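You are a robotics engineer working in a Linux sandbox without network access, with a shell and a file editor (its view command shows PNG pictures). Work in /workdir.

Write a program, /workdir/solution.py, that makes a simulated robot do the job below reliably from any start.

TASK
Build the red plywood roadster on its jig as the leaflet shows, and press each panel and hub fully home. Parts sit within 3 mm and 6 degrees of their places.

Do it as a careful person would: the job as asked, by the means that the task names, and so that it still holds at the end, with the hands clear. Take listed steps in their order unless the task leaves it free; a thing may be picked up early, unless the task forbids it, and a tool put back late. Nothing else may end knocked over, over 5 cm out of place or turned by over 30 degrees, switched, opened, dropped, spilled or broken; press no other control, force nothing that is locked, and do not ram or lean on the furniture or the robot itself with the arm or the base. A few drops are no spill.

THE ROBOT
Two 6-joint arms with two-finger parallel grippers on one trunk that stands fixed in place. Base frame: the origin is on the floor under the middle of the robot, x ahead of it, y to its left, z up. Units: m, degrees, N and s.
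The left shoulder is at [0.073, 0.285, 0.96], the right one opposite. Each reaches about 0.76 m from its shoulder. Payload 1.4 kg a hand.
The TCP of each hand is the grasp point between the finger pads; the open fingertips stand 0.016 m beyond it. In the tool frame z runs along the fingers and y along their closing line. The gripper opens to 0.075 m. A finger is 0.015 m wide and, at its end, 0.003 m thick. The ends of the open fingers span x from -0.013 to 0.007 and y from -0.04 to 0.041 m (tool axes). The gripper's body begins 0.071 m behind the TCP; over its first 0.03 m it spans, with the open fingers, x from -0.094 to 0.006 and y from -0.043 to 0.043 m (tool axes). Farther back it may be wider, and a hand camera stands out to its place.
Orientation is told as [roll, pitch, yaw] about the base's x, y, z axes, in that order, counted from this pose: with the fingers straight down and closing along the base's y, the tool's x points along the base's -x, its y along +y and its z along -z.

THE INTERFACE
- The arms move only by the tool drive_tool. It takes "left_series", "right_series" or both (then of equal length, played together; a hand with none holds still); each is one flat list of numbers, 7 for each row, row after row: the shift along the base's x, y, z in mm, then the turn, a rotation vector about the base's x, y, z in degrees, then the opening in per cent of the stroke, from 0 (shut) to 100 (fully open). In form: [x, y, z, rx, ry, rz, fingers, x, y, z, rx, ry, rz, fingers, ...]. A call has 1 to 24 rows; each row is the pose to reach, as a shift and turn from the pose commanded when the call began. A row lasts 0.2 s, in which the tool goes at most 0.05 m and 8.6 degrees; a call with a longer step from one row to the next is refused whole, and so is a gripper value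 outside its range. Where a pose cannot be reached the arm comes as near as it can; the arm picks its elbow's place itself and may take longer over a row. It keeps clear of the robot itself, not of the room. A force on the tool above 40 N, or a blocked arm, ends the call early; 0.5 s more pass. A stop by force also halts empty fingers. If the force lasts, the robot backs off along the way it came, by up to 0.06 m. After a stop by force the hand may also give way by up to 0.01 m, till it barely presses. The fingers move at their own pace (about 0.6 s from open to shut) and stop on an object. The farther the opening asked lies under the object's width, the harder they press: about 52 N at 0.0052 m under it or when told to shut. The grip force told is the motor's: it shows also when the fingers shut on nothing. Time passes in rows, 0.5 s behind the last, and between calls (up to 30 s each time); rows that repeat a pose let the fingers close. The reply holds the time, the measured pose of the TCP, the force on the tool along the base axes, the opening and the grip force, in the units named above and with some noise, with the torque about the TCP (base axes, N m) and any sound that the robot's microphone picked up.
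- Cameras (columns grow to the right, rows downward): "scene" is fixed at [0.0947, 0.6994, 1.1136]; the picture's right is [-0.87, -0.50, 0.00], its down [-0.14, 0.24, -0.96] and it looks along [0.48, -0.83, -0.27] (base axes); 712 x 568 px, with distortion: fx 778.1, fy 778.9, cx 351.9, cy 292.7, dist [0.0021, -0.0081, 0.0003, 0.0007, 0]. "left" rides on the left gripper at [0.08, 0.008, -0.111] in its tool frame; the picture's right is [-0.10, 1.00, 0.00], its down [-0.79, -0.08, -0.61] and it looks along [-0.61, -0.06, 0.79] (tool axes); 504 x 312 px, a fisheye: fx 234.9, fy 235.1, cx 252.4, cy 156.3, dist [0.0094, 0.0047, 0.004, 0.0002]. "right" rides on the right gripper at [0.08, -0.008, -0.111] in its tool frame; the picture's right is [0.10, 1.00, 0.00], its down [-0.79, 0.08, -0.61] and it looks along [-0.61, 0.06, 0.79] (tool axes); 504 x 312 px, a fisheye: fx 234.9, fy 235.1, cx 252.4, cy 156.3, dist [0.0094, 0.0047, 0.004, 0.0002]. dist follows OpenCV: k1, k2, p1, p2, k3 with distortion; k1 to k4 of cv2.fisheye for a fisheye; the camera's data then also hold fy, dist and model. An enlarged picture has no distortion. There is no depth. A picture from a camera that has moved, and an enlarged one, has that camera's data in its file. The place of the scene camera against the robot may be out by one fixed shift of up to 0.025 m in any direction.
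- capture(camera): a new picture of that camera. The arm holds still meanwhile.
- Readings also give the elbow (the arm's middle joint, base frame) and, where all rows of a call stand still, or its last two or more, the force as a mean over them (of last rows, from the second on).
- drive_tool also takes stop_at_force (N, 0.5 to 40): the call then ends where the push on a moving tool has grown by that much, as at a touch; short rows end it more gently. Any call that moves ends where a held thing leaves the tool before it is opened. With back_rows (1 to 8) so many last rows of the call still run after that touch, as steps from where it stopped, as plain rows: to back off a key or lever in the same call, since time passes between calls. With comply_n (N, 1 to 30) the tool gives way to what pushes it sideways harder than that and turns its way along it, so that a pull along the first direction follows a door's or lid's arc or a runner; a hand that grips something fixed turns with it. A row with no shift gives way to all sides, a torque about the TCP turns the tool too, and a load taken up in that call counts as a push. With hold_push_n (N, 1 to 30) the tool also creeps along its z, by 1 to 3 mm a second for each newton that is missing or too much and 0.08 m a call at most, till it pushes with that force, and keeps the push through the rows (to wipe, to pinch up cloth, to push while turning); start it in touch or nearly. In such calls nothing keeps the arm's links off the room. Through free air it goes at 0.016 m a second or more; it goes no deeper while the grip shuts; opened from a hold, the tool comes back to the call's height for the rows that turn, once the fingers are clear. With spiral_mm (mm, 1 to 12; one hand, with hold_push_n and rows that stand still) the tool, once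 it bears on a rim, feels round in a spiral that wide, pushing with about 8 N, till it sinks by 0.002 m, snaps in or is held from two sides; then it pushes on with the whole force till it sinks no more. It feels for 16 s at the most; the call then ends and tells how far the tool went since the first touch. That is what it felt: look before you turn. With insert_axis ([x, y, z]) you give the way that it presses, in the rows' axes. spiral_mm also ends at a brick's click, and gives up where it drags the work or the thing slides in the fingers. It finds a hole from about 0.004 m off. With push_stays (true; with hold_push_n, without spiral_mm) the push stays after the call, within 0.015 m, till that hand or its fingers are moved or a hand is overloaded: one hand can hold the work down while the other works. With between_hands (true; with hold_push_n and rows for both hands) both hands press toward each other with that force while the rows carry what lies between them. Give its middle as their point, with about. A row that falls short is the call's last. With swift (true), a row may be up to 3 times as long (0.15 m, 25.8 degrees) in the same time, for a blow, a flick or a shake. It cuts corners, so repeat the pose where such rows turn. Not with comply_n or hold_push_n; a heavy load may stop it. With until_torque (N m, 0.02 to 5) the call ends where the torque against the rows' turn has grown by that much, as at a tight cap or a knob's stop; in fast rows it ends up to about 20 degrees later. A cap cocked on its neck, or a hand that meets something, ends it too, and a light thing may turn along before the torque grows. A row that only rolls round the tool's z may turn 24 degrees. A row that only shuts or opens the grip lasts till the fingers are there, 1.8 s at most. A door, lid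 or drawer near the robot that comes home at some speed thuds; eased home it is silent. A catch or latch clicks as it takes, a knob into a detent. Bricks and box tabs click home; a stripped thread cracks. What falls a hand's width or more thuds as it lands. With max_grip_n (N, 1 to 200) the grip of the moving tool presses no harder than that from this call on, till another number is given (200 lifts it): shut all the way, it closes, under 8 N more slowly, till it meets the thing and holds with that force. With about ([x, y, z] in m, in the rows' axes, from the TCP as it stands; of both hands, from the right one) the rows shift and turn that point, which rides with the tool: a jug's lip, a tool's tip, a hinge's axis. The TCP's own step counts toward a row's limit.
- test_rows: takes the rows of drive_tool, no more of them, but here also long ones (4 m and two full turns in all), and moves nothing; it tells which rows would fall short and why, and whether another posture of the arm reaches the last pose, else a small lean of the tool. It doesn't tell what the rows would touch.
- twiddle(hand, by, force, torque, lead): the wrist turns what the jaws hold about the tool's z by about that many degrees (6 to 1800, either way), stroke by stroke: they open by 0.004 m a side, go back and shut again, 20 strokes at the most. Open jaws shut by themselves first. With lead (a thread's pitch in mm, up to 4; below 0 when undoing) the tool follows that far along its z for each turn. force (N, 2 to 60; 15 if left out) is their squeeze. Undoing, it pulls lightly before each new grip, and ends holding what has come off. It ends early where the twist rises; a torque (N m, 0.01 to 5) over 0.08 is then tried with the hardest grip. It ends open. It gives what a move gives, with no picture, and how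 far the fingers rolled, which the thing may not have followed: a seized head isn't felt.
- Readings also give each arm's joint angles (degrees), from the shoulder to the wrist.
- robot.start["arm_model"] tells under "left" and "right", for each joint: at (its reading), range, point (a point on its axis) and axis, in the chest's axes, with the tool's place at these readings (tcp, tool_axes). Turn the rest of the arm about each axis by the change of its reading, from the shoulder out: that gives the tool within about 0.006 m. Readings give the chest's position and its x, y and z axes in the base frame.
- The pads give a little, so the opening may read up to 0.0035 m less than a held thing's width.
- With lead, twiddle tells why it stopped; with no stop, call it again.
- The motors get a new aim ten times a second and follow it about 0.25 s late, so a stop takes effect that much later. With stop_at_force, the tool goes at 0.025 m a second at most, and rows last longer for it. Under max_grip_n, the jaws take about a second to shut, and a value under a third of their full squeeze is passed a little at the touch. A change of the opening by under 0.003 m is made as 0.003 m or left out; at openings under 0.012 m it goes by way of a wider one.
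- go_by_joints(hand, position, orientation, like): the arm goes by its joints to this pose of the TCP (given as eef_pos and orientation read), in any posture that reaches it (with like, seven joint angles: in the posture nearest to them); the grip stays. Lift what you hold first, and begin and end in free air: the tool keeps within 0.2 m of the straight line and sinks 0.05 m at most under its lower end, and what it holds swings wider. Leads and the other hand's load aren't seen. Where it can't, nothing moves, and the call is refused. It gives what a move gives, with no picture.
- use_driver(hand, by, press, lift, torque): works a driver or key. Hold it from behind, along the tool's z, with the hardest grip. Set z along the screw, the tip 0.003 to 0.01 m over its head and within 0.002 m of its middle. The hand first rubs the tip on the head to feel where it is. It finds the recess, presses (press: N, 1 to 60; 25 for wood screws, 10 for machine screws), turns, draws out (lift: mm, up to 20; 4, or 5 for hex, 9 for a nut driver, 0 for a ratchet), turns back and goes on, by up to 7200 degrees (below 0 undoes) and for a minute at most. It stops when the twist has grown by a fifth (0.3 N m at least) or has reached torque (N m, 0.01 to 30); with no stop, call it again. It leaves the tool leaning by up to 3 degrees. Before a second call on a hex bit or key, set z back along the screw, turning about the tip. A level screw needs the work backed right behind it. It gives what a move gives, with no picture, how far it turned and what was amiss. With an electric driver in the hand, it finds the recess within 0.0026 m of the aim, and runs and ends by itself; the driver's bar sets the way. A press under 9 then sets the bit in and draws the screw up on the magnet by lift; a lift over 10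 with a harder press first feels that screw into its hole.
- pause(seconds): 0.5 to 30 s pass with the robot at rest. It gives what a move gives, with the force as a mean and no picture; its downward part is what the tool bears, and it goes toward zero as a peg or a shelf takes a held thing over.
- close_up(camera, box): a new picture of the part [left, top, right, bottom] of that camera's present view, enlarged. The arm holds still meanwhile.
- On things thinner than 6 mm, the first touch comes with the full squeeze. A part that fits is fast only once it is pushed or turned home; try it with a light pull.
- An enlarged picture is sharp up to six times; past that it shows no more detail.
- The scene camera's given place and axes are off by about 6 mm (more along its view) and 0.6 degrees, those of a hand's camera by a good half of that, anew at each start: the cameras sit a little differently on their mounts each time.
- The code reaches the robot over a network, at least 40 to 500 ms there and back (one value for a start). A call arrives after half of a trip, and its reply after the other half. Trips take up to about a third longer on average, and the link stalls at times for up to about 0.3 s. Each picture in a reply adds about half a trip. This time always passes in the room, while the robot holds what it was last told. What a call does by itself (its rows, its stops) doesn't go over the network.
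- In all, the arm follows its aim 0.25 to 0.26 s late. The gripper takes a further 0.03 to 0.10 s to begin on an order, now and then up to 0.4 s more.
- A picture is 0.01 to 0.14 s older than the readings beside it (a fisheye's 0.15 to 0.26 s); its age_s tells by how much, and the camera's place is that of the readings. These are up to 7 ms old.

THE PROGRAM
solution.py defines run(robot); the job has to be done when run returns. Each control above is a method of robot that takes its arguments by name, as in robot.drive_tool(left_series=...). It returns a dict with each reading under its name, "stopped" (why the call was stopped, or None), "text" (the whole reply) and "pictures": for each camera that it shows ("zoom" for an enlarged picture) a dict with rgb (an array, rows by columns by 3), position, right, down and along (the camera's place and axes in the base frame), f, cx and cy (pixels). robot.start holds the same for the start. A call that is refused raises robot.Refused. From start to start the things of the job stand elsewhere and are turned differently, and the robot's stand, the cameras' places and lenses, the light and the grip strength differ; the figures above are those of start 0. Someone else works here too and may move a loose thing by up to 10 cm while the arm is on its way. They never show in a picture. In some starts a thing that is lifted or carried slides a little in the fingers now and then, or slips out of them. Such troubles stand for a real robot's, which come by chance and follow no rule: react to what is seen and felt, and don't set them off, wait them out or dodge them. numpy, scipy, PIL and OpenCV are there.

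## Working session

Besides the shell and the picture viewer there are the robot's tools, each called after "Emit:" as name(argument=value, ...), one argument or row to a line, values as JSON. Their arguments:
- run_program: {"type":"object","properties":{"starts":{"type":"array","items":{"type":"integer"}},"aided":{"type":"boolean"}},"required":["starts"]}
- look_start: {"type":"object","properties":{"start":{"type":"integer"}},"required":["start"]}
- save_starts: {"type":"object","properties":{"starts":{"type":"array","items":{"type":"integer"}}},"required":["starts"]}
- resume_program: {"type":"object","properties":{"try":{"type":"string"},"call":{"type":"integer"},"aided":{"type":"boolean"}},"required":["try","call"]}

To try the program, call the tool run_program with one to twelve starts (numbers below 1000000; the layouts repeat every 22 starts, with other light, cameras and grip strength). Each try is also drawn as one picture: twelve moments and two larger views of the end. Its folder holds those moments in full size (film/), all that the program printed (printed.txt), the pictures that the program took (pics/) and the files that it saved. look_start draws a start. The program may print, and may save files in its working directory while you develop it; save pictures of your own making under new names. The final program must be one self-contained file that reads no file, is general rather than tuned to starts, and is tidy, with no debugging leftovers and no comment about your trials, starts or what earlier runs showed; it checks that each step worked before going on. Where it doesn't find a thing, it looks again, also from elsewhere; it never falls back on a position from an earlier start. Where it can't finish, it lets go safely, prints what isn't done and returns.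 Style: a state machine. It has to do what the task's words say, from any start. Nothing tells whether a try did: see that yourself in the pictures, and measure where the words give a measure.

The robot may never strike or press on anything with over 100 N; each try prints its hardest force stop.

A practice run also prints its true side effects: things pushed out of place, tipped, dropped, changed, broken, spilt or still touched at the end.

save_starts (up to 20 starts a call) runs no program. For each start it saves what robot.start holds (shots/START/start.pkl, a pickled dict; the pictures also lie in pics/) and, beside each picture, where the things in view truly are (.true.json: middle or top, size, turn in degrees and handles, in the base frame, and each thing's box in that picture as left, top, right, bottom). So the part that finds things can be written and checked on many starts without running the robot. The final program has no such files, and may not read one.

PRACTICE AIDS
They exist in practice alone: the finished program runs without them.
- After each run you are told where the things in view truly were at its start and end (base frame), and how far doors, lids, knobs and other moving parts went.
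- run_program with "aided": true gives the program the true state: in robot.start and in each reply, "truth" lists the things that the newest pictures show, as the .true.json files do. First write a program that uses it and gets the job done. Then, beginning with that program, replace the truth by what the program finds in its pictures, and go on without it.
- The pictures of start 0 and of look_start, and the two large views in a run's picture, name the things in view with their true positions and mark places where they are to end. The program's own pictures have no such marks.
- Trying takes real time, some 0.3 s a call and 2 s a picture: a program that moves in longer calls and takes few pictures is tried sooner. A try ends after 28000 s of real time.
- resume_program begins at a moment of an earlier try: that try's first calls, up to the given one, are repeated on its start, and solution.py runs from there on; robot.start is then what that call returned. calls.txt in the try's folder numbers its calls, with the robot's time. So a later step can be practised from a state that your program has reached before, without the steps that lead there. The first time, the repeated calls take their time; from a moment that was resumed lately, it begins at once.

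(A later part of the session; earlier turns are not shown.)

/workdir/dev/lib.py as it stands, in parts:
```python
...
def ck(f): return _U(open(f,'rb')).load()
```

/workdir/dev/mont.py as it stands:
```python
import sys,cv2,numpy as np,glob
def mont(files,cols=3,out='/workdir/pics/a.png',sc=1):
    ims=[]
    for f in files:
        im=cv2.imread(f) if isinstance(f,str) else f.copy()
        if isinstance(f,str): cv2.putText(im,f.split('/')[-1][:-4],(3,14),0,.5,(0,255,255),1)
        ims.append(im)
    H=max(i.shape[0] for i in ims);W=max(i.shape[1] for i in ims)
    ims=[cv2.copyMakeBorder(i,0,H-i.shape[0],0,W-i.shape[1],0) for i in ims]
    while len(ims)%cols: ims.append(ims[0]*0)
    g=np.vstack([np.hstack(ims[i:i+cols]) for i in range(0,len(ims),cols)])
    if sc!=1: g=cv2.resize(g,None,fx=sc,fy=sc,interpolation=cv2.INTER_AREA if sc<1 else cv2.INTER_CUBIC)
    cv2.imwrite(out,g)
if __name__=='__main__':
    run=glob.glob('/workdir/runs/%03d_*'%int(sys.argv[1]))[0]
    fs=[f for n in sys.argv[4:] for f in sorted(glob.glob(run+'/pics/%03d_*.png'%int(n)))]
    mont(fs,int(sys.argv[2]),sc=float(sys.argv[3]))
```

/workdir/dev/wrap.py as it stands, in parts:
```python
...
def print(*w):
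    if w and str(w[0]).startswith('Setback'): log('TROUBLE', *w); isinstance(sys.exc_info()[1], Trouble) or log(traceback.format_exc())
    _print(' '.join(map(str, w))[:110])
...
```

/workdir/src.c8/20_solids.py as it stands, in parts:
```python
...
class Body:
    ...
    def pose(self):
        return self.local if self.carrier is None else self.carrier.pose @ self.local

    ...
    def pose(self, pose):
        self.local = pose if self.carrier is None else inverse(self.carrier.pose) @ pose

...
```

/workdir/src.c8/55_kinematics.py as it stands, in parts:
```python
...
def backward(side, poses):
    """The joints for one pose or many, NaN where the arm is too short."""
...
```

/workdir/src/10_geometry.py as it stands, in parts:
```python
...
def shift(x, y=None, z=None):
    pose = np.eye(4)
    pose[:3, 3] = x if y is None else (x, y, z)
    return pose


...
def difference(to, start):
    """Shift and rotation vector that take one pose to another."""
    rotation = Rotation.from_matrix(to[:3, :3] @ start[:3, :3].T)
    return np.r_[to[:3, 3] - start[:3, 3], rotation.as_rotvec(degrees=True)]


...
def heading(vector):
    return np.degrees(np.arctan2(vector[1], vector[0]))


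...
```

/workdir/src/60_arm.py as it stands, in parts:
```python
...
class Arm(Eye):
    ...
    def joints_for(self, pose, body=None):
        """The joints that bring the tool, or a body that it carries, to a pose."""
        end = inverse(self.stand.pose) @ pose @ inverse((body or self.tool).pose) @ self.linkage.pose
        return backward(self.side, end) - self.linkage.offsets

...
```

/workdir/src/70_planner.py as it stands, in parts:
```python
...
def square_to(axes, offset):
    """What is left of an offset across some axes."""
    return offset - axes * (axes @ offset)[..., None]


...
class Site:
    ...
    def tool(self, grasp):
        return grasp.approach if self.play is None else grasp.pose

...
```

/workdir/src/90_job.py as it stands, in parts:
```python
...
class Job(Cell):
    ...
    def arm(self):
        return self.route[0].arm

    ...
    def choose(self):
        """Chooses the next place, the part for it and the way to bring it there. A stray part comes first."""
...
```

```bash
cd /workdir; cat src/45_search.py src/47_stray.py src/50_world.py; cat dev/sum.sh dev/lg.sh dev/wrap.py build.sh
```

```text
# ------------------------------------------------------------------------------------------------------------ search

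CELL, REGION = 3.0, (270, 840, -620, 620)


def colour_map(view, scene, height):
    """A map of the level at a height over the bare table, seen from above: which surface each cell looks like."""
    xs, ys = np.arange(REGION[0], REGION[1], CELL), np.arange(REGION[2], REGION[3], CELL)
    points = np.stack(np.meshgrid(xs, ys, [height], indexing="ij"), -1)[:, :, 0]
    pixels = view.project(points)
    origin = view.camera.pose[:3, 3]
    shown = view.shows(pixels)
    shown[shown] = cast(scene, origin, unit(points[shown] - origin))[1] == TABLE
    tone = tones(view.sample(pixels))
    nominal = tones(COLOURS)
    tone -= np.median(tone[shown & (tone[..., 1] < -0.3)], 0) * (1, 0, 0) - nominal[TABLE] * (1, 0, 0)
    kinds = np.array([TABLE, PALE, BEECH, BURNT, RED, BLACK, WHITE])
    nearest = kinds[norm((tone[:, :, None] - nominal[kinds]) * (0.7, 1, 1)).argmin(-1)]
    nearest[tone[..., 1] < -0.35] = TABLE
    cloth = cv2.erode((view.shows(pixels) & (tone[..., 1] < -0.35)).astype(np.uint8), np.ones((3, 3)))
    top = cv2.fillConvexPoly(np.zeros_like(cloth), cv2.convexHull(cv2.findNonZero(cloth)), 1) > 0
    return np.where(shown & top, nearest, NOTHING)


def places(colours, size, inside, outside, count):
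    """The likeliest poses on the table of a rectangle, by the worth of each colour inside it and round it."""
    worth = np.zeros((2, len(COLOURS)), np.float32)
    for row, values in zip(worth, (inside, outside)):
        row[list(values)] = list(values.values())
    layers = np.dstack([worth[0][colours], worth[1][colours]])
    side = int(np.hypot(*colours.shape))
    inner = tuple(int(length / CELL) | 1 for length in size[::-1])
    outer = tuple(length + 8 for length in inner)
    found = []
    for yaw in range(0, 180, 6):
        matrix = cv2.getRotationMatrix2D((colours.shape[1] / 2, colours.shape[0] / 2), -yaw, 1)
        matrix[:, 2] += (side - colours.shape[1]) / 2, (side - colours.shape[0]) / 2
        turned = cv2.warpAffine(layers, matrix, (side, side))
        within, around = cv2.blur(turned, inner), cv2.blur(turned[..., 1], outer)
        share = np.prod(inner) / np.prod(outer)
        score = within[..., 0] + 0.6 * (around - share * within[..., 1]) / (1 - share)
        for _ in range(count):
            _, best, _, spot = cv2.minMaxLoc(score)
            column, row = cv2.invertAffineTransform(matrix) @ (*spot, 1)
            found.append((best, REGION[0] + row * CELL, REGION[2] + column * CELL, yaw))
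            cv2.circle(score, spot, min(inner), -9, -1)
    chosen = []
    for score, x, y, yaw in sorted(found, reverse=True):
        if score > 0.3 and all(np.hypot(x - other[0], y - other[1]) > 0.6 * min(size) for other in chosen):
            chosen.append((x, y, yaw))
    return [shift(x, y, TABLE_HEIGHT) @ turn(yaw * Z) for x, y, yaw in chosen[:count]]


class Look:
    """What a thing looks like from above: a rectangle at a height, and the worth of each colour in and round it.
    A match counts from some support and quality on."""

    def __init__(self, size, height, support, inside, outside, quality=0.58):
        self.size, self.height, self.support, self.quality = size, TABLE_HEIGHT + height, support, quality
        self.inside, self.outside = {TABLE: -1, **inside}, {TABLE: 1, **outside}


LOOKS = {
    "jig": Look((236, 72), FLOOR_HEIGHT, 120, {PALE: 1, WHITE: 0.6, BEECH: 0.3, BURNT: 0.3},
                {PALE: -1, WHITE: -1, BEECH: 0.3, BURNT: 0.3}),
    "wheel rack": Look((112, 220), 16, 150, {BEECH: 1, BURNT: 0.9, PALE: 0.5, BLACK: 0.9}, {BEECH: -0.5}),
    "panel rack": Look((104, 210), 18, 200, {BEECH: 1, BURNT: 0.9, PALE: 0.6, RED: 0.5, BLACK: 0.5}, {BEECH: -0.5}),
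    "side rack": Look((70, 260), 18, 150, {RED: 1.6, BEECH: 0.7, BURNT: 0.6, PALE: 0.3},
                      {BEECH: -0.5, RED: -0.5, WHITE: -0.3}),
    "cover stand": Look((89, 56), 20, 45, {RED: 1, WHITE: 1, PALE: 0.5, BURNT: 0.2},
                        {RED: -1, WHITE: -1, BEECH: -0.5}, 0.7),
    "deck stand": Look((80, 56), 20, 45, {RED: 1, BLACK: 0.6, BURNT: 0.4}, {RED: -1, WHITE: -1, BEECH: -0.5}, 0.7),
}
class Clues:
    """How much each pixel of a view speaks for each colour, rather than for what is known to lie there."""

    def __init__(self, view, scene):
        self.view, self.origin, self.stride = view, view.camera.pose[:3, 3], 1 if view.bend is not None else 2
        pixels = np.stack(np.meshgrid(*(np.arange(0.0, length, self.stride) for length in view.size)), -1)
        self.rays = view.rays(pixels.reshape(-1, 2)).reshape(*pixels.shape[:2], 3)
        depth, colour, normal, _ = cast(scene, self.origin, self.rays.reshape(-1, 3))
        self.depth = depth.reshape(pixels.shape[:2])
        seen, known = tones(view.sample(pixels)), tones(shaded(colour, normal)).reshape(self.rays.shape)
        cloth = view.shows(pixels) & (seen[..., 1] < -0.35)
        top = cv2.fillConvexPoly(np.zeros(cloth.shape, np.uint8), cv2.convexHull(np.argwhere(cloth)[:, ::-1]), 1) > 0
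        valid = top & ~np.isin(colour, (NOTHING, HAND)).reshape(top.shape)
        seen -= np.median((seen - known)[valid], 0)
        stress = (0.5, 1, 1)
        odd = np.min([norm((seen - np.roll(known, step, (0, 1))) * stress)
                      for step in itertools.product((-2, 0, 2), repeat=2)], 0)
        unlike = norm((seen[:, :, None] - tones(0.92 * COLOURS)) * stress)
        self.worth = np.clip((odd[..., None] - unlike) / 0.25, -1, 1) * valid[..., None]

    def spots(self, colour, count, random):
        """Random points over the surfaces where a colour shows that does not belong there."""
        odds = np.maximum(cv2.blur(self.worth[..., colour], (5, 5)), 0).ravel() ** 3 + 1e-12
        chosen = random.choice(odds.size, count, p=odds / odds.sum())
        depths = np.minimum(self.depth.ravel()[chosen], 2000) - 3 - random.exponential(10, count)
        return self.origin + self.rays.reshape(-1, 3)[chosen] * depths[:, None]

    def score(self, points, colours, normals):
        """How well coloured points on some planes fit the view."""
        cells = np.clip(np.round(self.view.project(points) / self.stride), 0, np.array(self.depth.shape[::-1]) - 1)
        columns, rows = np.moveaxis(cells.astype(int), -1, 0)
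        rays = points - self.origin
        shown = norm(rays) < self.depth[rows, columns] + 4
        facing = np.abs(np.sum(unit(rays[:, 0]) * normals, 1))
        return np.mean(self.worth[rows, columns, colours] * shown, 1) * (facing + 0.15)


def stray_poses(clues, shape, count):
    """The likeliest poses of a part that lies anywhere and anyhow, by hill climbing from many guesses."""
    random, slab = np.random.default_rng(0), shape.slabs[0]
    points = random.uniform(slab.low, slab.high, (260, 3)) * (1, 1, 0)
    colours = slab.colour_at(points[:, :2])
    middle = (slab.low + slab.high) / 2
    points, colours = (points - middle)[colours > 0][:130], colours[colours > 0][:130]

    def scores(spots, turns):
        axes = turns.as_matrix()
        placed = spots[:, None] + points @ axes.transpose(0, 2, 1)
        lowest = placed[..., 2].min(1) - TABLE_HEIGHT - slab.half
        fit = sum(clue.score(placed, colours, axes[..., 2]) for clue in clues)
        return fit - np.maximum(0.002 * lowest, -0.1 * lowest) - (spots[:, 0] > LEAFLET_X)

    spots = np.vstack([clue.spots(slab.face, 1500, random) for clue in clues])
    tilts = random.uniform(-90, 90, len(spots)).clip(0) + random.choice((0, 180), len(spots))
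    yaws = random.uniform(0, 360, (2, len(spots)))
    turns = Rotation.from_euler("zxz", np.c_[yaws[0], tilts, yaws[1]], degrees=True)
    best = np.argsort(-scores(spots, turns))[:120]
    for size in np.geomspace(1, 0.05, 22):
        spots, turns = np.repeat(spots[best], 12, 0), turns[np.repeat(best, 12)]
        steps = size * random.normal(size=(len(spots), 6)) * (random.random((len(spots), 6)) < 0.5)
        steps[::12] = 0
        spots, turns = spots + 0.35 * shape.radius * steps[:, :3], Rotation.from_rotvec(0.5 * steps[:, 3:]) * turns
        values = scores(spots, turns)
        best = np.arange(0, len(spots), 12) + values.reshape(-1, 12).argmax(1)
        best = best[np.argsort(-values[best])][:int(30 + 90 * size)]
    found = []
    for index in best[values[best] > 0.2]:
        pose = frame(*turns[index].as_matrix().T[:2], spots[index]) @ shift(-middle) @ inverse(slab.pose)
        if all(norm(difference(pose, other) * (1, 1, 1, 0.4, 0.4, 0.4)) > 12 for other in found):
            found.append(pose)
    return found[:count]
# ------------------------------------------------------------------------------------------------------------- world

class World:
    """The bodies known so far, with one covariance over the errors of their poses, each in the body's own frame."""

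    def __init__(self):
        self.bodies, self.covariance = [], np.zeros((0, 0))
        self.table = self.add(Body("table", SHAPES["table"]))

    @property
    def scene(self):
        return [body for body in self.bodies if body.shape is not None]

    def add(self, body, shifts=0, turns=0):
        self.bodies.append(body)
        self.covariance = np.pad(self.covariance, (0, 6))
        self.blur(body, shifts, turns)
        return body

    def remove(self, body):
        for child in self.carried(body):
            self.remove(child)
        self.covariance = np.delete(np.delete(self.covariance, self.rows(body), 0), self.rows(body), 1)
        self.bodies.remove(body)

    def state(self):
        return [(body, dict(vars(body))) for body in self.bodies], self.covariance.copy()

    def restore(self, state):
        for body, values in state[0]:
            vars(body).update(values)
        self.covariance = state[1].copy()

    def carried(self, carrier):
        return [body for body in self.bodies if body.carrier is carrier]

    def rows(self, body):
        start = 6 * self.bodies.index(body)
        return slice(start, start + 6)

    def blur(self, body, shifts, turns, keep=1.0):
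        """Adds doubt about a body's pose along and about its own axes, keeping a share of what was known."""
        rows = self.rows(body)
        self.covariance[rows] *= keep
        self.covariance[:, rows] *= keep
        self.covariance[rows, rows] += spread(shifts, turns)

    def shake(self, body, about, shifts, turns):
        """Adds doubt about a body's pose along and about the axes of another pose."""
        link = np.linalg.inv(body.effect(about[:3, 3]))
        self.covariance[self.rows(body), self.rows(body)] += link @ spread(shifts, turns, about) @ link.T

    def loosen(self, body, shifts, turns, keep):
        """Lets a body that wanders round its usual pose forget part of where it was."""
        body.local = moved(body.usual, keep * difference(body.local, body.usual))
        self.blur(body, *(np.sqrt(1 - keep ** 2) * np.asarray(size) for size in (shifts, turns)), keep)

    def put(self, body, carrier, pose, shifts=0.05, turns=0.05):
        body.carrier = carrier
        body.pose = pose
        self.blur(body, shifts, turns, keep=0)

    def effect(self, body, pivot):
        """How the errors of a body and its carriers move the body, as a motion about the pivot."""
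        matrix = np.zeros((6, len(self.covariance)))
        while body is not None:
            matrix[:, self.rows(body)] = body.effect(pivot)
            body = body.carrier
        return matrix

    def doubt(self, body, against, pivot):
        link = self.effect(body, pivot) - self.effect(against, pivot)
        return link @ self.covariance @ link.T + spread(0.05, 0.02), link

    def match(self, views, anchor, bodies=None):
        """Matches a body, or some that it carries, to views from one camera. Nothing is changed yet."""
        bodies, camera = bodies or [anchor], views[0].camera
        local, pivot = anchor.local, np.mean([body.middle for body in bodies], 0)

        def move(pose):
            anchor.pose = pose @ anchor.pose

        fit = align(views, self.scene, bodies, move, pivot, self.doubt(anchor, camera, pivot)[0])
        fit.anchor, fit.camera, fit.pivot, fit.seen = anchor, camera, pivot, inverse(camera.pose) @ anchor.pose
        anchor.local = local
        return fit

    def accept(self, fit):
        """Shares out what a match has shown among all the poses that were in doubt."""
        doubt, link = self.doubt(fit.anchor, fit.camera, fit.pivot)
        gain = self.covariance @ link.T @ np.linalg.inv(doubt)
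        about = shift(fit.pivot)
        for _ in range(3):
            motion = difference(fit.camera.pose @ fit.seen @ inverse(fit.anchor.pose) @ about, about)
            for body, error in zip(self.bodies, (gain @ motion).reshape(-1, 6)):
                if error.any():
                    body.correct(error)
        self.covariance -= gain @ (doubt - fit.doubt) @ gain.T
        self.covariance = (self.covariance + self.covariance.T) / 2
#!/bin/bash
# compact summary of runs: pushes per part, troubles
for r in "$@"; do echo "## $r"; python3 - $r <<'P'
import sys,re
out='';
for l in open(sys.argv[1]+'/log.txt'):
    if not l.strip(): continue
    n=l.split()[0][1:];b=l.split('] ',1)[-1].strip()
    if b.startswith('== push '): w=b.split();out+=' %s%s'%(w[2],'*' if w[3]=='True' else '') if w[3]=='True' else '.'
    elif re.match(r"== [a-z ]+ [\d.]+ \[",b) and 'hub' not in b.split()[2:3] and not b.startswith(('== hold','== press')): out+='\n%5s %s %s'%(n,re.match(r"== ([a-z ]+) [\d.]+",b).group(0)[3:],''.join(x[0] for x in re.findall(r"'(\w+)'",b)))
    elif b.startswith('swept'): out+='~'
    elif b.startswith('chamfer'): out+='^'
    elif b.startswith('spun'): v=re.findall(r'\[(.*?)\]',b);out+=' spun%.0f%+.0f'%(float(v[0].split()[4]),float(v[1].split()[4]))
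    elif b.startswith('== again'): out+=' [again '+b.split()[2][0]+']'
    elif b.startswith('== final'): m=re.search(r'(True|False) (True|False) (.*)',b); out+=' =>'+('' if m.group(1)=='True' else 'UNSEEN')+re.sub(r'\s+',' ',m.group(3))
    elif b.startswith('TROUBLE') or 'Error' in b or 'Trouble:' in b: out+='\n      !! %s %s\n'%(n,b[:130])
    elif b.startswith('!!') and 'thud' in b: out+=' THUD@'+n
print(out.strip('\n'))
P
done
#!/bin/bash
# lg.sh run from to [extra grep -v pattern]
awk -F'[][ ]' -v a=$2 -v b=$3 '$2>=a && $2<=b' /workdir/runs/$1/log.txt | grep -v "s0 m0\|test_rows\|travel [a-z]* 0.00${4:+\|$4}" | sed 's/^\[\([0-9]*\) [0-9]*s\] */\1 /; s/  */ /g; s/\[ /[/g' | cut -c1-${W:-130}


# ================================================================ development wrapper
import pickle, sys, types, os, time, traceback, json
np.set_printoptions(precision=2, suppress=True, linewidth=200)
_m = types.ModuleType('solmod'); sys.modules['solmod'] = _m
for _k, _v in list(globals().items()):
    if isinstance(_v, type) and _v.__module__ == Body.__module__ and _v.__module__ != 'builtins' or _k in ('Body','Shape'):
        setattr(_m, _k, _v)
_CLS = {k: v for k, v in globals().items() if isinstance(v, type) and getattr(v, '__module__', 0) == Body.__module__ and not k.startswith('_')}
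class _Proxy:
    def __init__(s, r, n): s.r, s.n, s.start, s.Refused, s.t = r, n, r.start, r.Refused, 0
    def __getattr__(s, name):
        def f(**k):
            r = getattr(s.r, name)(**k); s.n += 1; s.t = r.get('time', s.t); s.last = r
            extra = [l for l in r['text'].splitlines() if not l.startswith(('time', 'left_', 'right_', 'chest', 'taken')) and 'f, cx and cy' not in l and 'joints allow' not in l and not l.startswith('stops so')]
            if (extra or r['stopped']) and extra != ['every row is in reach']: log('!!', name, r['stopped'], extra)
            return r
        return f
class _P(pickle.Pickler):
    def persistent_id(s, o):
        if isinstance(o, _Proxy): return ('robot',)
        if isinstance(o, type) and _CLS.get(o.__name__) is o: return ('cls', o.__name__)
        if isinstance(o, np.ndarray) and o.ndim == 3 and o.size > 100000 and not OPT.get('dump'): return ('none',)
        if isinstance(o, Shape):
            for k, v in SHAPES.items():
                if v is o: return ('shape', k)
class _U(pickle.Unpickler):
    def persistent_load(s, p):
        return None if p[0] == 'none' else _R if p[0] == 'robot' else SHAPES[p[1]] if p[0] == 'shape' else _CLS[p[1]]
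_LOG = open('log.txt', 'w'); _T0 = time.time(); _DATA = []
def log(*w):
    _LOG.write('[%d %.0fs] ' % (_R.n, time.time() - _T0) + ' '.join(('%.2f' % x) if isinstance(x, float) else str(x) for x in w) + '\n'); _LOG.flush()
def _overlay(view, scene, bodies, im, col):
    o = view.camera.pose[:3, 3]; sc = im.shape[1] / view.size[0]
    pts = np.vstack([apply(b.pose, b.shape.points[::2]) for b in bodies]); px = view.project(pts); k = view.shows(px, 0)
    pts, px = pts[k], px[k]; k = cast(scene, o, unit(pts - o))[0] > norm(pts - o) - .4
    for u, v in px[k]: cv2.circle(im, (int(((u + .5) * sc - .5) * 16), int(((v + .5) * sc - .5) * 16)), 10, col, -1, cv2.LINE_AA, 4)
_vinit = View.__init__
def _vi(s, picture, camera):
    _vinit(s, picture, camera); s.n = _R.n
View.__init__ = _vi
_rec = Cell.recognise
def _recognise(s, views, anchor, bodies=None, *a, **k):
    before = inverse(views[0].camera.pose) @ anchor.pose; t = time.time()
    if OPT.get('dump'): _P(open('m%04d_%s.pkl' % (_R.n, anchor.name[:5].replace(' ', '')), 'wb')).dump((s.world, views, anchor, bodies))
    fit = _rec(s, views, anchor, bodies, *a, **k)
    d = np.zeros(6); sd = d
    if fit.doubt is not None:
        ab = shift(fit.pivot); d = difference(fit.camera.pose @ fit.seen @ inverse(before) @ inverse(fit.camera.pose) @ ab, ab); sd = np.sqrt(np.diag(fit.doubt))
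    log('  see', anchor.name, 'F' if views[0].bend is not None else 'S' if views[0].camera.carrier is None else 'Z', 'q%.2f s%.0f m%.0f' % (fit.quality, fit.support, fit.surprise), '' if fit.good else 'BAD', d.round(1))
    arm = ([a for a in s.rig.arms if a.camera is views[0].camera] + [None])[0]
    if fit.good and arm: _DATA.append((_R.n, arm.name, anchor.name, arm.joints.copy(), arm.linkage.reading.copy(), inverse(arm.linkage.reading) @ arm.tool.pose, fit.seen, arm.camera.local.copy()))
    for v in views:
        if not hasattr(v, 'im'): v.im = cv2.resize(np.clip(v.rgb[:, :, ::-1], 0, 255).astype('u1'), None, fx=1.6 if v.bend is not None else 1, fy=1.6 if v.bend is not None else 1, interpolation=cv2.INTER_CUBIC)
        _overlay(v, s.world.scene, bodies or [anchor], v.im, (255, 0, 255) if not fit.good else (0, 255, 255) if anchor.carrier is None else (0, 255, 0))
        cv2.imwrite('v%04d.jpg' % v.n, v.im)
    return fit
Cell.recognise = _recognise
_servo = Arm.servo
def _sv(s, goal, tol, body=None, *a, **k):
    n = _R.n; e0 = difference(goal, (body or s.tool).pose); r = _servo(s, goal, tol, body, *a, **k)
    log('  servo', s.name[0], e0.round(1), '->', difference(goal, (body or s.tool).pose).round(1), 'n', _R.n - n); return r
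Arm.servo = _sv
_send = Arm.send
def _sd(s, aims, **k):
    q0 = s.joints; _send(s, aims, **k); _DATA.append((_R.n, s.name, 'send', q0, np.array(aims), s.joints, s.force))
Arm.send = _sd
def note(*w): log(*w)
_print = print
def print(*w):
    if w and str(w[0]).startswith('Setback'): log('TROUBLE', *w); isinstance(sys.exc_info()[1], Trouble) or log(traceback.format_exc())
    _print(' '.join(map(str, w))[:110])
def save(s): _P(open('ck%04d.pkl' % _R.n, 'wb')).dump((_R.n, s)); log('STATE', s.state, s.place.name if getattr(s, 'place', None) else '', 't=%.0f' % _R.t)
_run = run
def run(robot):
    global _R
    _R = _Proxy(robot, 0); job = None
    try:
        if OPT.get('ck'):
            n, job = _U(open(OPT['ck'], 'rb')).load(); _R.n = n
            for a in job.rig.arms: a.lens.camera = a.camera
            for p, q in zip(job.places, leaflet()): vars(p).update(vars(q))
            for k, v in OPT.get('set', {}).items(): setattr(job, k, v)
        else: job = Job(_R)
        step = Job.step
        def st(s):
            save(s)
            if OPT.get('until') and eval(OPT['until']): raise SystemExit
            step(s)
        Job.step = st
        if 'experiment' in globals(): experiment(job)
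        else: job.run()
    except SystemExit: pass
    except Exception: log(traceback.format_exc()); print(traceback.format_exc().splitlines()[-1][:200])
    if job: _P(open('ck%04d_end.pkl' % _R.n, 'wb')).dump((_R.n, job))
    pickle.dump(_DATA, open('data.pkl', 'wb')); log('END'); print('calls', _R.n, 'real %.0f' % (time.time() - _T0), 'sim', _R.t)
#!/bin/bash
# build.sh final | build.sh "dict(ck=..., until=...)" [experiment.py]
cd /workdir
python3 - "$@" <<'PY'
import sys,glob
src='\n\n'.join(open(f).read().strip('\n')+'\n' for f in sorted(glob.glob('src/*.py')))
if sys.argv[1]!='final':
    src+='\nOPT = '+sys.argv[1]+'\n'+(open(sys.argv[2]).read() if len(sys.argv)>2 else '')+open('dev/wrap.py').read()
compile(src,'solution.py','exec');open('solution.py','w').write(src)
PY
```

```bash
cd /workdir; for r in 037_start24 037_start9; do echo == $r; grep -n "Setback\|== engine\|^.*survey" runs/$r/log.txt | head; done; grep -n "" runs/037_start24/log.txt | tail -40 | cut -c1-200
```

```text
== 037_start24
1:[0 0s] STATE survey  t=0
776:[737 989s] == engine cover 12.20 ['left', 'left']
778:[739 991s] TROUBLE Setback in pick: the left arm cannot reach that far
845:[753 1017s] == engine cover 10.70 ['left', 'left']
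848:[757 1022s] TROUBLE Setback in pick: the left arm cannot reach that far
== 037_start9
1:[0 0s] STATE survey  t=0
698:[612 814s] == engine cover 11.40 ['left', 'left']
701:[616 817s] TROUBLE Setback in pick: the left arm cannot reach that far
775:[630 840s] == engine cover 11.70 ['left', 'left']
778:[634 846s] TROUBLE Setback in pick: the left arm cannot reach that far
812:[753 1010s]   see engine cover Z q0.57 s380 m9  [-0.4  0.6  0.1  0.1 -0.   0.2]
813:[753 1010s]   see engine cover Z q0.56 s240 m1  [ 0.  -0.2  0.5 -0.1  0.   0. ]
814:[753 1010s]   see engine cover S q0.71 s312 m1  [ 0.   0.   0.1 -0.  -0.   0.1]
815:[753 1010s]   confirm 0.61 [670.22 -80.83 757.13] [ 0. -0. -1.]
816:[753 1011s]   see engine cover Z q0.55 s382 m3  [-5.9 -2.3  2.4 -1.7  2.2  0.3]
817:[753 1011s]   see engine cover Z q0.34 s218 m35 BAD [ 4.1  4.5 -4.4 -0.8 -1.4 -0.7]
818:[753 1011s]   see engine cover S q0.15 s320 m16 BAD [ 3.3  2.8 -4.4 -0.3 -0.7 -0.6]
819:[753 1011s]   see engine cover Z q0.56 s391 m0  [-0.4 -0.3  0.4  0.1  0.1  0.1]
820:[753 1011s]   see engine cover Z q0.31 s224 m59 BAD [ 4.   5.2 -4.4 -0.6 -1.5 -0.7]
821:[753 1011s]   see engine cover S q0.07 s328 m18 BAD [ 1.2  1.7 -3.6  0.3  0.1 -0. ]
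822:[753 1011s]   confirm 0.32 [671.01 -79.77 762.84] [0.04 0.01 1.  ]
823:[753 1012s]   see engine cover Z q0.43 s369 m20 BAD [-14.3   8.3   2.8  -6.8  -2.8   2.3]
824:[753 1012s]   see engine cover Z q0.39 s204 m4 BAD [-1.5  4.  -3.7 -5.3  2.5 -0.7]
825:[753 1013s]   see engine cover S q0.39 s247 m6 BAD [ 3.9 -3.  -4.6 -5.6  1.3 -5.1]
826:[753 1013s]   see engine cover Z q0.43 s369 m20 BAD [-14.3   8.3   2.8  -6.8  -2.8   2.3]
827:[753 1013s]   see engine cover Z q0.39 s204 m4 BAD [-1.5  4.  -3.7 -5.3  2.5 -0.7]
828:[753 1014s]   see engine cover S q0.39 s247 m6 BAD [ 3.9 -3.  -4.6 -5.6  1.3 -5.1]
829:[753 1014s]   confirm 0.41 [683.48 -88.72 759.11] [ 0.14  0.06 -0.99]
830:[753 1015s]   see engine cover Z q0.52 s383 m15  [-11.3   9.   -1.7  -4.   -5.2  -1.6]
831:[753 1015s]   see engine cover Z q0.59 s230 m2  [-0.3 -0.2 -0.4  0.   0.5  0.1]
832:[753 1015s]   see engine cover S q0.71 s303 m3  [ 0.1 -0.  -0.7 -0.1  0.1 -0.1]
833:[753 1016s]   see engine cover Z q0.59 s375 m1  [-0.1  0.   0.1  0.  -0.   0. ]
834:[753 1016s]   see engine cover Z q0.59 s227 m0  [ 0. -0. -0. -0.  0. -0.]
835:[753 1016s]   see engine cover S q0.71 s304 m0  [ 0. -0. -0. -0.  0. -0.]
836:[753 1016s]   confirm 0.63 [678.35 -81.13 756.95] [-0. -0.  1.]
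837:[753 1016s]   see engine cover Z q0.77 s377 m17  [-10.4   9.7  -2.2  -5.5  -9.3  -0.6]
838:[753 1016s]   see engine cover Z q0.80 s241 m1  [-0.1  0.2 -0.6 -0.   0.2  0. ]
839:[753 1016s]   see engine cover S q0.90 s306 m2  [ 0.1  0.  -0.7  0.   0.  -0. ]
840:[753 1016s]   see engine cover Z q0.86 s375 m2  [-0.1  0.1  0.2  0.  -0.  -0. ]
841:[753 1017s]   see engine cover Z q0.80 s243 m0  [-0.  0.  0. -0.  0.  0.]
842:[753 1017s]   see engine cover S q0.90 s304 m0  [ 0. -0. -0. -0. -0. -0.]
843:[753 1017s]   confirm 0.85 [677.44 -81.23 757.11] [ 0. -0.  1.]
844:[753 1017s] STATE choose engine cover t=985
845:[753 1017s] == engine cover 10.70 ['left', 'left']
846:[753 1017s] STATE pick engine cover t=985
847:[754 1020s]   travel right 0.00 30.00
848:[757 1022s] TROUBLE Setback in pick: the left arm cannot reach that far
849:[757 1022s] STATE recover engine cover t=1003
850:[757 1022s] STATE search engine cover t=1003
851:[757 1022s] END
```

```bash
cd /workdir/dev; cat lib.py; cat > a1.py <<'E'
from lib import *
for f in ('037_start24/ck0737.pkl','037_start9/ck0612.pkl'):
    import glob
    n,j=ck('/workdir/runs/'+f)
    print(j.state)
    if j.state=='choose': j.choose()
    h=j.route[0]; arm=h.arm
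    t=j.part.pose@h.grasp.approach
    print(j.part.pose[:3,3], heading(j.part.pose[:,0]), arm.linkage.offsets, difference(arm.stand.pose,np.eye(4)), difference(arm.tool.local,np.eye(4)))
    for b in (0,20,45):
        w=square_to(t[:3,1],-Z)
        g=shift(-w*b)@t
        print(b,backward(arm.side,g),arm.joints_for(g))
E
python3 a1.py
```

```text
# loads the src files for offline work
import sys,json,os,glob,pickle,time
sys.path.insert(0,'/workdir/dev')
from mont import mont
UPTO=os.environ.get('UPTO','99')
for _f in sorted(glob.glob('/workdir/src/*.py')):
    if os.path.basename(_f)[:2]<=UPTO: exec(compile(open(_f).read(),_f,'exec'))
np.set_printoptions(precision=2,suppress=True,linewidth=170)
def ld(f):
    c=json.load(open(f[:-4]+'.json'))
    for k in ('position','right','down','along'): c[k]=np.array(c[k])
    c['rgb']=cv2.imread(f)[:,:,::-1].copy();return c
def campose(c):
    U,_,Vt=np.linalg.svd(np.array([c['right'],c['down'],c['along']]).T)
    T=np.eye(4);T[:3,:3]=U@Vt;T[:3,3]=np.array(c['position'])*1000;return T
def mkview(f,cam=None):
    c=ld(f);v=View(c,cam or Body('cam',None,campose(c)));v.raw=c['rgb'];return v
def overlay(view,scene,bodies,sc=2,col=(0,255,255),raw=None):
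    im=cv2.resize(np.ascontiguousarray((view.raw if raw is None else raw)[:,:,::-1]).astype('u1'),None,fx=sc,fy=sc,interpolation=cv2.INTER_CUBIC)
    o=view.camera.pose[:3,3]
    if not bodies: return im
    pts=np.vstack([apply(b.pose,b.shape.points) for b in bodies]);px=view.project(pts);k=view.shows(px,0)
    pts,px=pts[k],px[k];k=cast(scene,o,unit(pts-o))[0]>norm(pts-o)-.4
    for u,v in px[k]: cv2.circle(im,(int(((u+.5)*sc-.5)*16),int(((v+.5)*sc-.5)*16)),9,col,-1,cv2.LINE_AA,4)
    return im
def truth(s):
    th={}
    for cam in ('scene','left','right'):
        for t in json.load(open(f'/workdir/shots/{s}/pics/000_{cam}.true.json'))['things']: th[(t['name'],tuple(t['centre']))]=t
    return list(th.values())
def racks(s):
    th=truth(s);g=lambda n:[t for t in th if n in t['name']];c=lambda n:np.mean([t['centre'] for t in g(n)],0)*1000
    o={}
    o['side rack']=shift(*c('body side')[:2],740)@turn([0,0,g('body side')[0]['yaw']+180])
    o['panel rack']=shift(*c('cross wall')[:2],740)@turn([0,0,g('cross wall')[0]['yaw']+90])
    o['wheel rack']=shift(*c('road wheel')[:2],740)@turn([0,0,g('road wheel')[0]['yaw']+90])@shift(-21,0,0)
    o['engine cover']=shift(c('engine'))@turn([0,0,g('engine')[0]['yaw']+90])
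    o['rear deck']=shift(c('rear deck'))@turn([0,0,g('rear deck')[0]['yaw']+90])
    return o

class _U(pickle.Unpickler):
    def persistent_load(s,p): return None if p[0] in ('robot','none') else SHAPES[p[1]] if p[0]=='shape' else globals()[p[1]]
def ck(f): return _U(open(f,'rb')).load()
pick
[673.36 -77.48 756.89] -37.0870416170571 [-0.64  0.33  0.21 -1.96 -1.5  -1.45] [ 0.95  5.52 -1.49  0.25 -0.46  0.16] [ 1.24  0.39 -1.37 -0.01  0.91  0.01]
0 [30.44 87.9  22.93 14.34 84.55 -3.8 ] [31.03   nan   nan   nan 85.47 -1.73]
20 [30.44 85.11 24.09 15.97 84.55 -3.8 ] [31.01   nan   nan   nan 85.45 -1.74]
45 [30.44 83.03 22.65 19.49 84.54 -3.8 ] [30.99   nan   nan   nan 85.44 -1.75]
pick
[611.4  -10.28 757.16] -26.516451743744714 [ 0.58  0.92 -0.22 -1.41 -0.49 -1.65] [ 4.6   4.46 -1.32  0.08 -0.78 -0.14] [ 1.07  0.4  -0.53  0.29  0.86  0.02]
0 [ 31.71  75.37  36.52  34.97 101.98  17.61] [ 31.03  79.96  27.14  40.43 102.63  19.44]
20 [ 31.71  74.05  34.62  38.19 101.98  17.61] [ 31.02  79.42  23.7   44.41 102.62  19.43]
45 [ 31.71  73.33  30.37  43.16 101.98  17.61] [ 31.      nan    nan    nan 102.61  19.41]
```

```bash
cd /workdir; dev/sum.sh runs/037_start34 runs/037_start22 runs/037_start19 runs/037_start14 runs/037_start1 runs/037_start6 2>&1 | cut -c1-170
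```

```text
## runs/037_start34
   34 left side 3.80 ll =>[ 0. 0. 0. 0. 0. -0.]
   86 right side 13.50 rr~ =>[-0.3 0.1 1.5 -0.1 0.5 0.1] [again r] 14* =>[-0. -0. 0. -0.1 0. -0. ]
  186 rear wall 4.80 ll.. 26* =>[ 0. 0. -0. -0. 0. -0.]
  265 front wall 3.30 ll~. 20* =>[ 0. 0. -0. -0. 0. 0.]
  341 tailboard 29.50 rlrr~ 14* =>[ 0. 0. -0. 0. 0. -0.]
  473 radiator 3.10 ll. 20* =>[ 0. -0. 0. 0. -0. -0.]
  533 rear deck 4.60 rr~ 14* =>[-0. 0. 0.1 0. 0. -0. ]
  606 engine cover 4.90 rr~. 20* =>[ 0. -0. 0.1 -0. -0.1 0. ]
  668 windscreen 3.50 ll 14* =>[-0. 0. -0.1 0. 0.1 0. ]
  732 rear left wheel 5.10 ll
      !! 983 TROUBLE Setback in insert: the rear left wheel does not go in
~ =>[-0.2 0.6 -0.9 -0. -3.6 0. ]
 1083 rear right wheel 4.00 rr^ =>[-0.5 -0.1 0.6 0.1 1. 0. ]
 1151 front left wheel 3.80 rr =>[-0.3 0.2 -0.8 -2.2 -3. -1.3]
 1213 front right wheel 3.30 rr^ =>[-0. -0.4 -1. 0.6 -2.4 -1. ]
 1272 rear left hub 14.90 ll spun-0+0
 1297 rear left hub 13.50 ll
      !! 1306 TROUBLE Setback in pick: the left arm stopped: time: 1745.2

 1345 rear left hub 13.60 ll
      !! 1351 TROUBLE Setback in pick: the left arm stopped: time: 1817.5
## runs/037_start22
   38 left side 4.10 ll~.. 26* =>[0. 0. 0. 0. 0. 0.]
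   98 right side 5.80 ll~ 14* =>[ 0. 0. 0. -0. 0. 0.]
  161 rear wall 5.30 ll. 20* =>[-0. -0. 0. 0. 0. 0.]
  227 front wall 3.70 ll. 20* =>[-0. 0. -0. 0. 0. -0.2]
  289 tailboard 5.50 rr~~~~~~~ 14* =>[-0. -0. 0. 0. -0. 0.]
  382 radiator 3.20 ll~~~. 20* =>[ 0. 0. 0. 0. -0. -0.1]
  452 rear deck 4.30 rr~~~~ 14* =>[-0. 0. 0.1 0. 0. -0.1]
  530 engine cover 6.10 rr~~.. 26* =>[ 0. -0. 0.1 -0. -0. -0.1]
  595 windscreen 4.10 ll. 20* =>[-0. -0. -0.1 -0. 0.1 0.1]
  657 rear left wheel 5.20 rr^ =>[ 0.1 0.7 -0.5 -0.1 -1.8 -1.1]
  720 rear right wheel 3.40 rr^ =>[ 0.2 -0.5 -0.9 0.3 -3.3 -0.1]
  784 front left wheel 3.30 rr^ =>[-0.6 0.6 -0.4 -0.2 0.4 -0.1]
  843 front right wheel 3.10 rr^ =>[-0.3 -0.5 -0.9 -0.2 1.4 0.3]
  900 rear left hub 9.90 rr spun-0-0
  922 rear left hub 7.60 rr
      !! 950 TROUBLE Setback in offer: the rear left hub is out of sight

      !! 961 TROUBLE Setback in offer: the rear left hub is out of sight

      !! 972 TROUBLE Setback in offer: the rear left hub is out of sight
## runs/037_start19
   39 left side 21.90 lrr =>[-0.1 0. 1.4 0.1 0.5 0. ] [again r] 14* =>[-0. -0. 0. 0. 0. 0.]
  171 right side 34.50 lrll =>[ 0.1 -0.2 1.2 -0.1 -0. -0.1] [again r] 14* =>[-0. -0. 0. -0. -0. -0.]
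  323 rear wall 4.30 rr 14* =>[-0. -0. -0. 0. 0.1 0. ]
  387 front wall 5.70 ll~ 14* =>[-0. 0. 0. 0. 0. 0.1]
  453 tailboard 5.50 rr~~ 14* =>[-0. -0. -0. 0. 0. -0.]
  533 radiator 4.40 ll 14* =>[ 0. 0. 0. 0. -0. -0.]
  599 rear deck 5.10 rr~ 14* =>[ 0. -0. 0.1 -0. -0. 0. ]
  667 engine cover 6.60 rr~... 32* =>[-0. -0. 0.1 0. -0. -0. ]
  733 windscreen 6.50 ll. 20* =>[-0. -0. -0.1 -0. 0. 0. ]
  797 rear left wheel 5.80 rr =>[-1.4 0.3 0. 0.5 3.1 1.2]
  852 rear right wheel 4.20 rr =>[ 0. -0.4 -0.9 -0.1 0.7 -0. ]
  911 front left wheel 3.70 rr =>[-0.3 0.1 0. -0.5 0.5 -0.5]
  974 front right wheel 3.50 rr =>[-0.2 -0.1 -0.9 0.2 -5.6 -0.1]
 1029 rear left hub 10.10 rr spun-0-0
 1053 rear left hub 7.30 rr~~~~~~~~
      !! 1166 TROUBLE Setback in insert: the rear left hub does not go in
.... =>UNSEEN[-0. 7.2 0. 0. 0. 0. ]
      !! 1325 TROUBLE Setback in search: the hub is nowhere to be seen
## runs/037_start14
   34 left side 5.10 ll 14* =>[-0. 0. 0. 0.1 0. -0. ]
   89 right side 17.70 lrr~ =>[-0.5 -2.8 7. -7.2 1.6 0.9] [again l] 14* =>[ 0. -0. 0. 0. 0. -0.]
  213 rear wall 3.80 ll~~ 14* =>[-0. 0. -0. 0. 0. 0.]
  286 front wall 2.90 ll 14* =>[-0. -0. 0. 0. 0. -0.]
  349 tailboard 5.70 ll~~ 14* =>[ 0. 0. -0. 0. -0. 0.]
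  425 radiator 2.70 ll~~ 14* =>[ 0. -0. 0. 0. -0. -0.]
  483 rear deck 6.40 rr. 20* =>[-0. 0.1 0.1 0. 0. -0.1]
  541 engine cover 6.50 rr~.. 26* =>[ 0. -0.1 0.1 0. -0. -0.1]
  604 windscreen 3.20 ll 14* =>[-0. 0. -0.1 -0.1 0.1 -0.1]
  660 rear left wheel 4.40 ll =>[-0.4 0.1 -0.5 -0.3 -2.7 0.4]
  717 rear right wheel 4.50 rr^ =>[ 0.2 -0.4 -0.6 0.8 -0.3 1.8]
  789 front left wheel 3.60 ll^ =>[ 0.8 0.2 -1.2 -0.6 -1. -0.7]
  843 front right wheel 3.40 rr^ =>[-0.2 -0.9 -0.9 0. 2.6 0.1]
  900 rear left hub 10.60 ll spun0-0
  920 rear left hub 8.50 ll 14* =>[ 0. 0.1 0. 0. 0. -0. ]
  980 rear right hub 11.60 rr spun0+0
 1007 rear right hub 9.40 rr~~^.. 26* =>[ 0. 0.1 -0. -0. 0. -0. ]
 1142 front left hub 9.90 ll THUD@1166
      !! 1166 TROUBLE Setback in offer: the left arm stopped: stopped in row 8 (left hand): the held thing left the tool; the commanded pose is 

      !! 1256 TROUBLE Setback in search: the hub is nowhere to be seen
## runs/037_start1
   43 left side 9.80 ll... 32* =>[ 0. 0. 0. -0. 0. -0.]
  102 right side 21.60 lrr =>[-0.1 -0.1 1.2 -0.1 0.7 -0.1] [again l] 14* =>[ 0. -0. -0. -0. 0. 0.1]
  218 rear wall 3.30 ll 14* =>[-0. -0. 0. -0. 0. -0.1]
  288 front wall 2.70 ll 14* =>[ 0. 0. -0. -0. -0. -0.]
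  343 tailboard 4.70 ll 14* =>[ 0. -0. 0. -0. 0. -0.]
  414 radiator 2.60 ll 14* =>[ 0. 0. -0. -0. -0. -0.]
  464 rear deck 9.00 rr~.... =>[-0.2 0.1 1.4 -0.1 -2.2 0.3] [again l] 14* =>[-0. -0. 0.1 -0.1 0. 0.1]
  565 engine cover 7.70 rr~... 32* =>[ 0. 0. 0.1 -0. -0. -0. ]
  622 windscreen 3.00 ll
      !! 644 TROUBLE Setback in pick: the fingers missed the windscreen

      !! 698 TROUBLE Setback in survey: not found: panel rack

      !! 749 TROUBLE Setback in survey: not found: panel rack

      !! 800 TROUBLE Setback in survey: not found: panel rack

      !! 850 TROUBLE Setback in survey: not found: panel rack

      !! 900 TROUBLE Setback in survey: not found: panel rack

      !! 950 TROUBLE Setback in survey: not found: panel rack

      !! 1001 TROUBLE Setback in survey: not found: panel rack
## runs/037_start6
   42 left side 18.00 lrr =>[ 0.2 -0.1 1.4 -0.3 0.2 0. ] [again l].. 26* =>[0. 0. 0. 0. 0. 0.]
  175 right side 20.30 lrr =>[ 0. -0.3 1.4 0.1 0.7 -0.2] [again r].. 26* =>[ 0. -0. 0. -0. 0. -0.]
  293 rear wall 5.30 ll. 20* =>[-0. 0. -0. -0. 0. -0.]
  375 front wall 3.60 ll~~~~~~~~~. 20* =>[-0. -0. 0. -0. 0. -0.]
  484 tailboard 8.40 ll~~~~~~~~~~
      !! 575 TROUBLE Setback in insert: the tailboard does not go in
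~~ 14* =>[ 0. -0. -0. -0. 0. -0.1]
  633 radiator 3.10 ll. 20* =>[ 0. -0. -0. -0. -0. -0.]
  690 rear deck 11.00 rr~ 14* =>[ 0. 0. 0. 0. 0. -0.]
  745 engine cover 4.80 rr~.. 26* =>[-0. -0. 0.1 -0. -0.1 0. ]
  808 windscreen 4.00 ll~ 14* =>[-0. 0. -0. 0. 0.1 0.1]
  876 rear left wheel 7.30 ll =>[ 0.1 0.4 -0.5 -0.1 -1.5 1.4]
  940 rear right wheel 4.50 rr =>[ 0.5 -0.3 -0.8 0. 1.2 -0.3]
 1003 front left wheel 4.10 rr^ =>[ 0.4 0.1 -0.9 -0.2 0.3 -0.2]
 1068 front right wheel 3.40 rr =>[-0.4 -0.3 -0.9 0.1 -0.4 0. ]
 1124 rear left hub 16.40 ll spun-0-0
 1144 rear left hub 24.00 rll 14* =>[-0. 0.2 0.1 0.1 -0. 0. ]
 1226 rear right hub 10.30 rr spun0+1
 1246 rear right hub 8.10 rr^^~. 20* =>UNSEEN[-0. 0. 0. 0. -0. 0.]
 1334 front left hub 9.90 rr spun-0-1
 1358 front left hub 8.80 rr^ 14* =>[ 0. 0. -0.1 0. 0. 0. ]
 1417 front right hub 8.40 rr^.. 26* =>[-0. 0. -0. -0. -0. 0.]
```

```bash
cd /workdir; W=260 dev/lg.sh 037_start34 1272 1360 "see .* [FSZ] q0.[6-9]" | head -70
```

```text
1272 see wheel Z q0.53 s150 m16 [0.6 -0.6 -0.5 -2.6 -1.9 -1.3]
1272 == final front right wheel True False [-0. -0.4 -1. 0.6 -2.4 -1. ]
1272 STATE choose front right wheel t=1668
1272 == rear left hub 14.90 ['left', 'left']
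1272 STATE spin rear left hub t=1668
1279 see wheel rack Z q0.39 s42 m4 BAD [-0.2 -0.4 0.1 0.1 -0. -0. ]
1279 see hub Z q0.51 s37 m14 [-0.4 -0. 0.3 0.1 0.6 -0.3]
1280 servo r [1.3 -1.4 1.1 0.1 -0.4 -0.1] -> [1.3 -1.4 1.1 0.1 -0.4 -0.1] n 0
1283 see wheel rack Z q0.52 s55 m5 [0.1 -0.7 1. 0. 0.1 -0.3]
1283 see hub Z q0.41 s41 m46 BAD [0.6 -2.2 3.7 -0.4 -0.9 0.2]
1290 servo r [0.5 -1.8 -1.6 0.1 -0.4 -0.2] -> [0.3 0.4 0.7 0. -0.3 0.1] n 7
1291 == width 5.20 6 [-0.29 -0.55 -0.49 -0.01 0.28 -0.09]
1297 see wheel rack Z q0.43 s40 m11 BAD [-0.6 2.7 2.9 0.1 0.3 0. ]
1297 see hub Z q0.34 s37 m21 BAD [-0.4 -1.3 4.3 0.3 -1. 0.6]
1297 spun [0. 0. 0. -10. -0. 0.] [-0.07 -0.06 0.07 -1.54 0.22 -0.44]
1297 STATE choose rear left hub t=1716
1297 == rear left hub 13.50 ['left', 'left']
1297 STATE pick rear left hub t=1716
1306 !! drive_tool None ['left hand out of reach, approached as far as the arm can: row 7 (row 7: joint 6 at its end (1 is at the shoulder); short by 0.017 m and 3.0 degrees)']
1306 TROUBLE Setback in pick: the left arm stopped: time: 1745.2
1306 STATE recover rear left hub t=1745
1306 STATE survey rear left hub t=1745
1311 see jig F q0.59 s22 m1 [-1.5 -0.4 -1.6 -0.1 0.1 0.1]
1311 see side rack F q0.46 s20 m44 BAD [26.3 9.7 1.4 0.2 0. 6.8]
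1312 discover wheel rack 0.90 59 [442.63 -199.03]
1319 see side rack F q0.20 s92 m13 BAD [11.3 11.7 -0.3 0.1 0.1 2.5]
1320 discover wheel rack 0.77 56 [440.05 -141.59]
1325 discover wheel rack 0.89 107 [442.51 -198.55]
1326 discover wheel rack 0.15 112 [385.87 -148.12]
1330 see cover stand F q0.58 s13 m2 [0.4 0.6 -0.8 0.1 0.1 0.2]
1330 see panel rack F q1.00 s44 m0 [-0.3 -0.4 -0.1 -0. -0. 0.1]
1335 discover wheel rack 0.88 110 [442.11 -200.65]
1341 see side rack S q0.00 s0 m1 BAD [0. 0. 0. 0. 0. 0.]
1342 see cover stand S q0.00 s0 m2 BAD [0. 0. 0. 0. 0. 0.]
1343 see panel rack S q0.00 s0 m1 BAD [0. 0. 0. 0. 0. 0.]
1344 see deck stand S q0.00 s0 m3 BAD [0. 0. 0. 0. 0. 0.]
1345 STATE choose rear left hub t=1796
1345 == rear left hub 13.60 ['left', 'left']
1345 STATE pick rear left hub t=1796
1351 !! drive_tool None ['left hand out of reach, approached as far as the arm can: row 7 (row 7: joint 6 at its end (1 is at the shoulder); short by 0.009 m and 2.0 degrees)']
1351 TROUBLE Setback in pick: the left arm stopped: time: 1817.5
1351 STATE recover rear left hub t=1818
1351 STATE search rear left hub t=1818
1351 END
```

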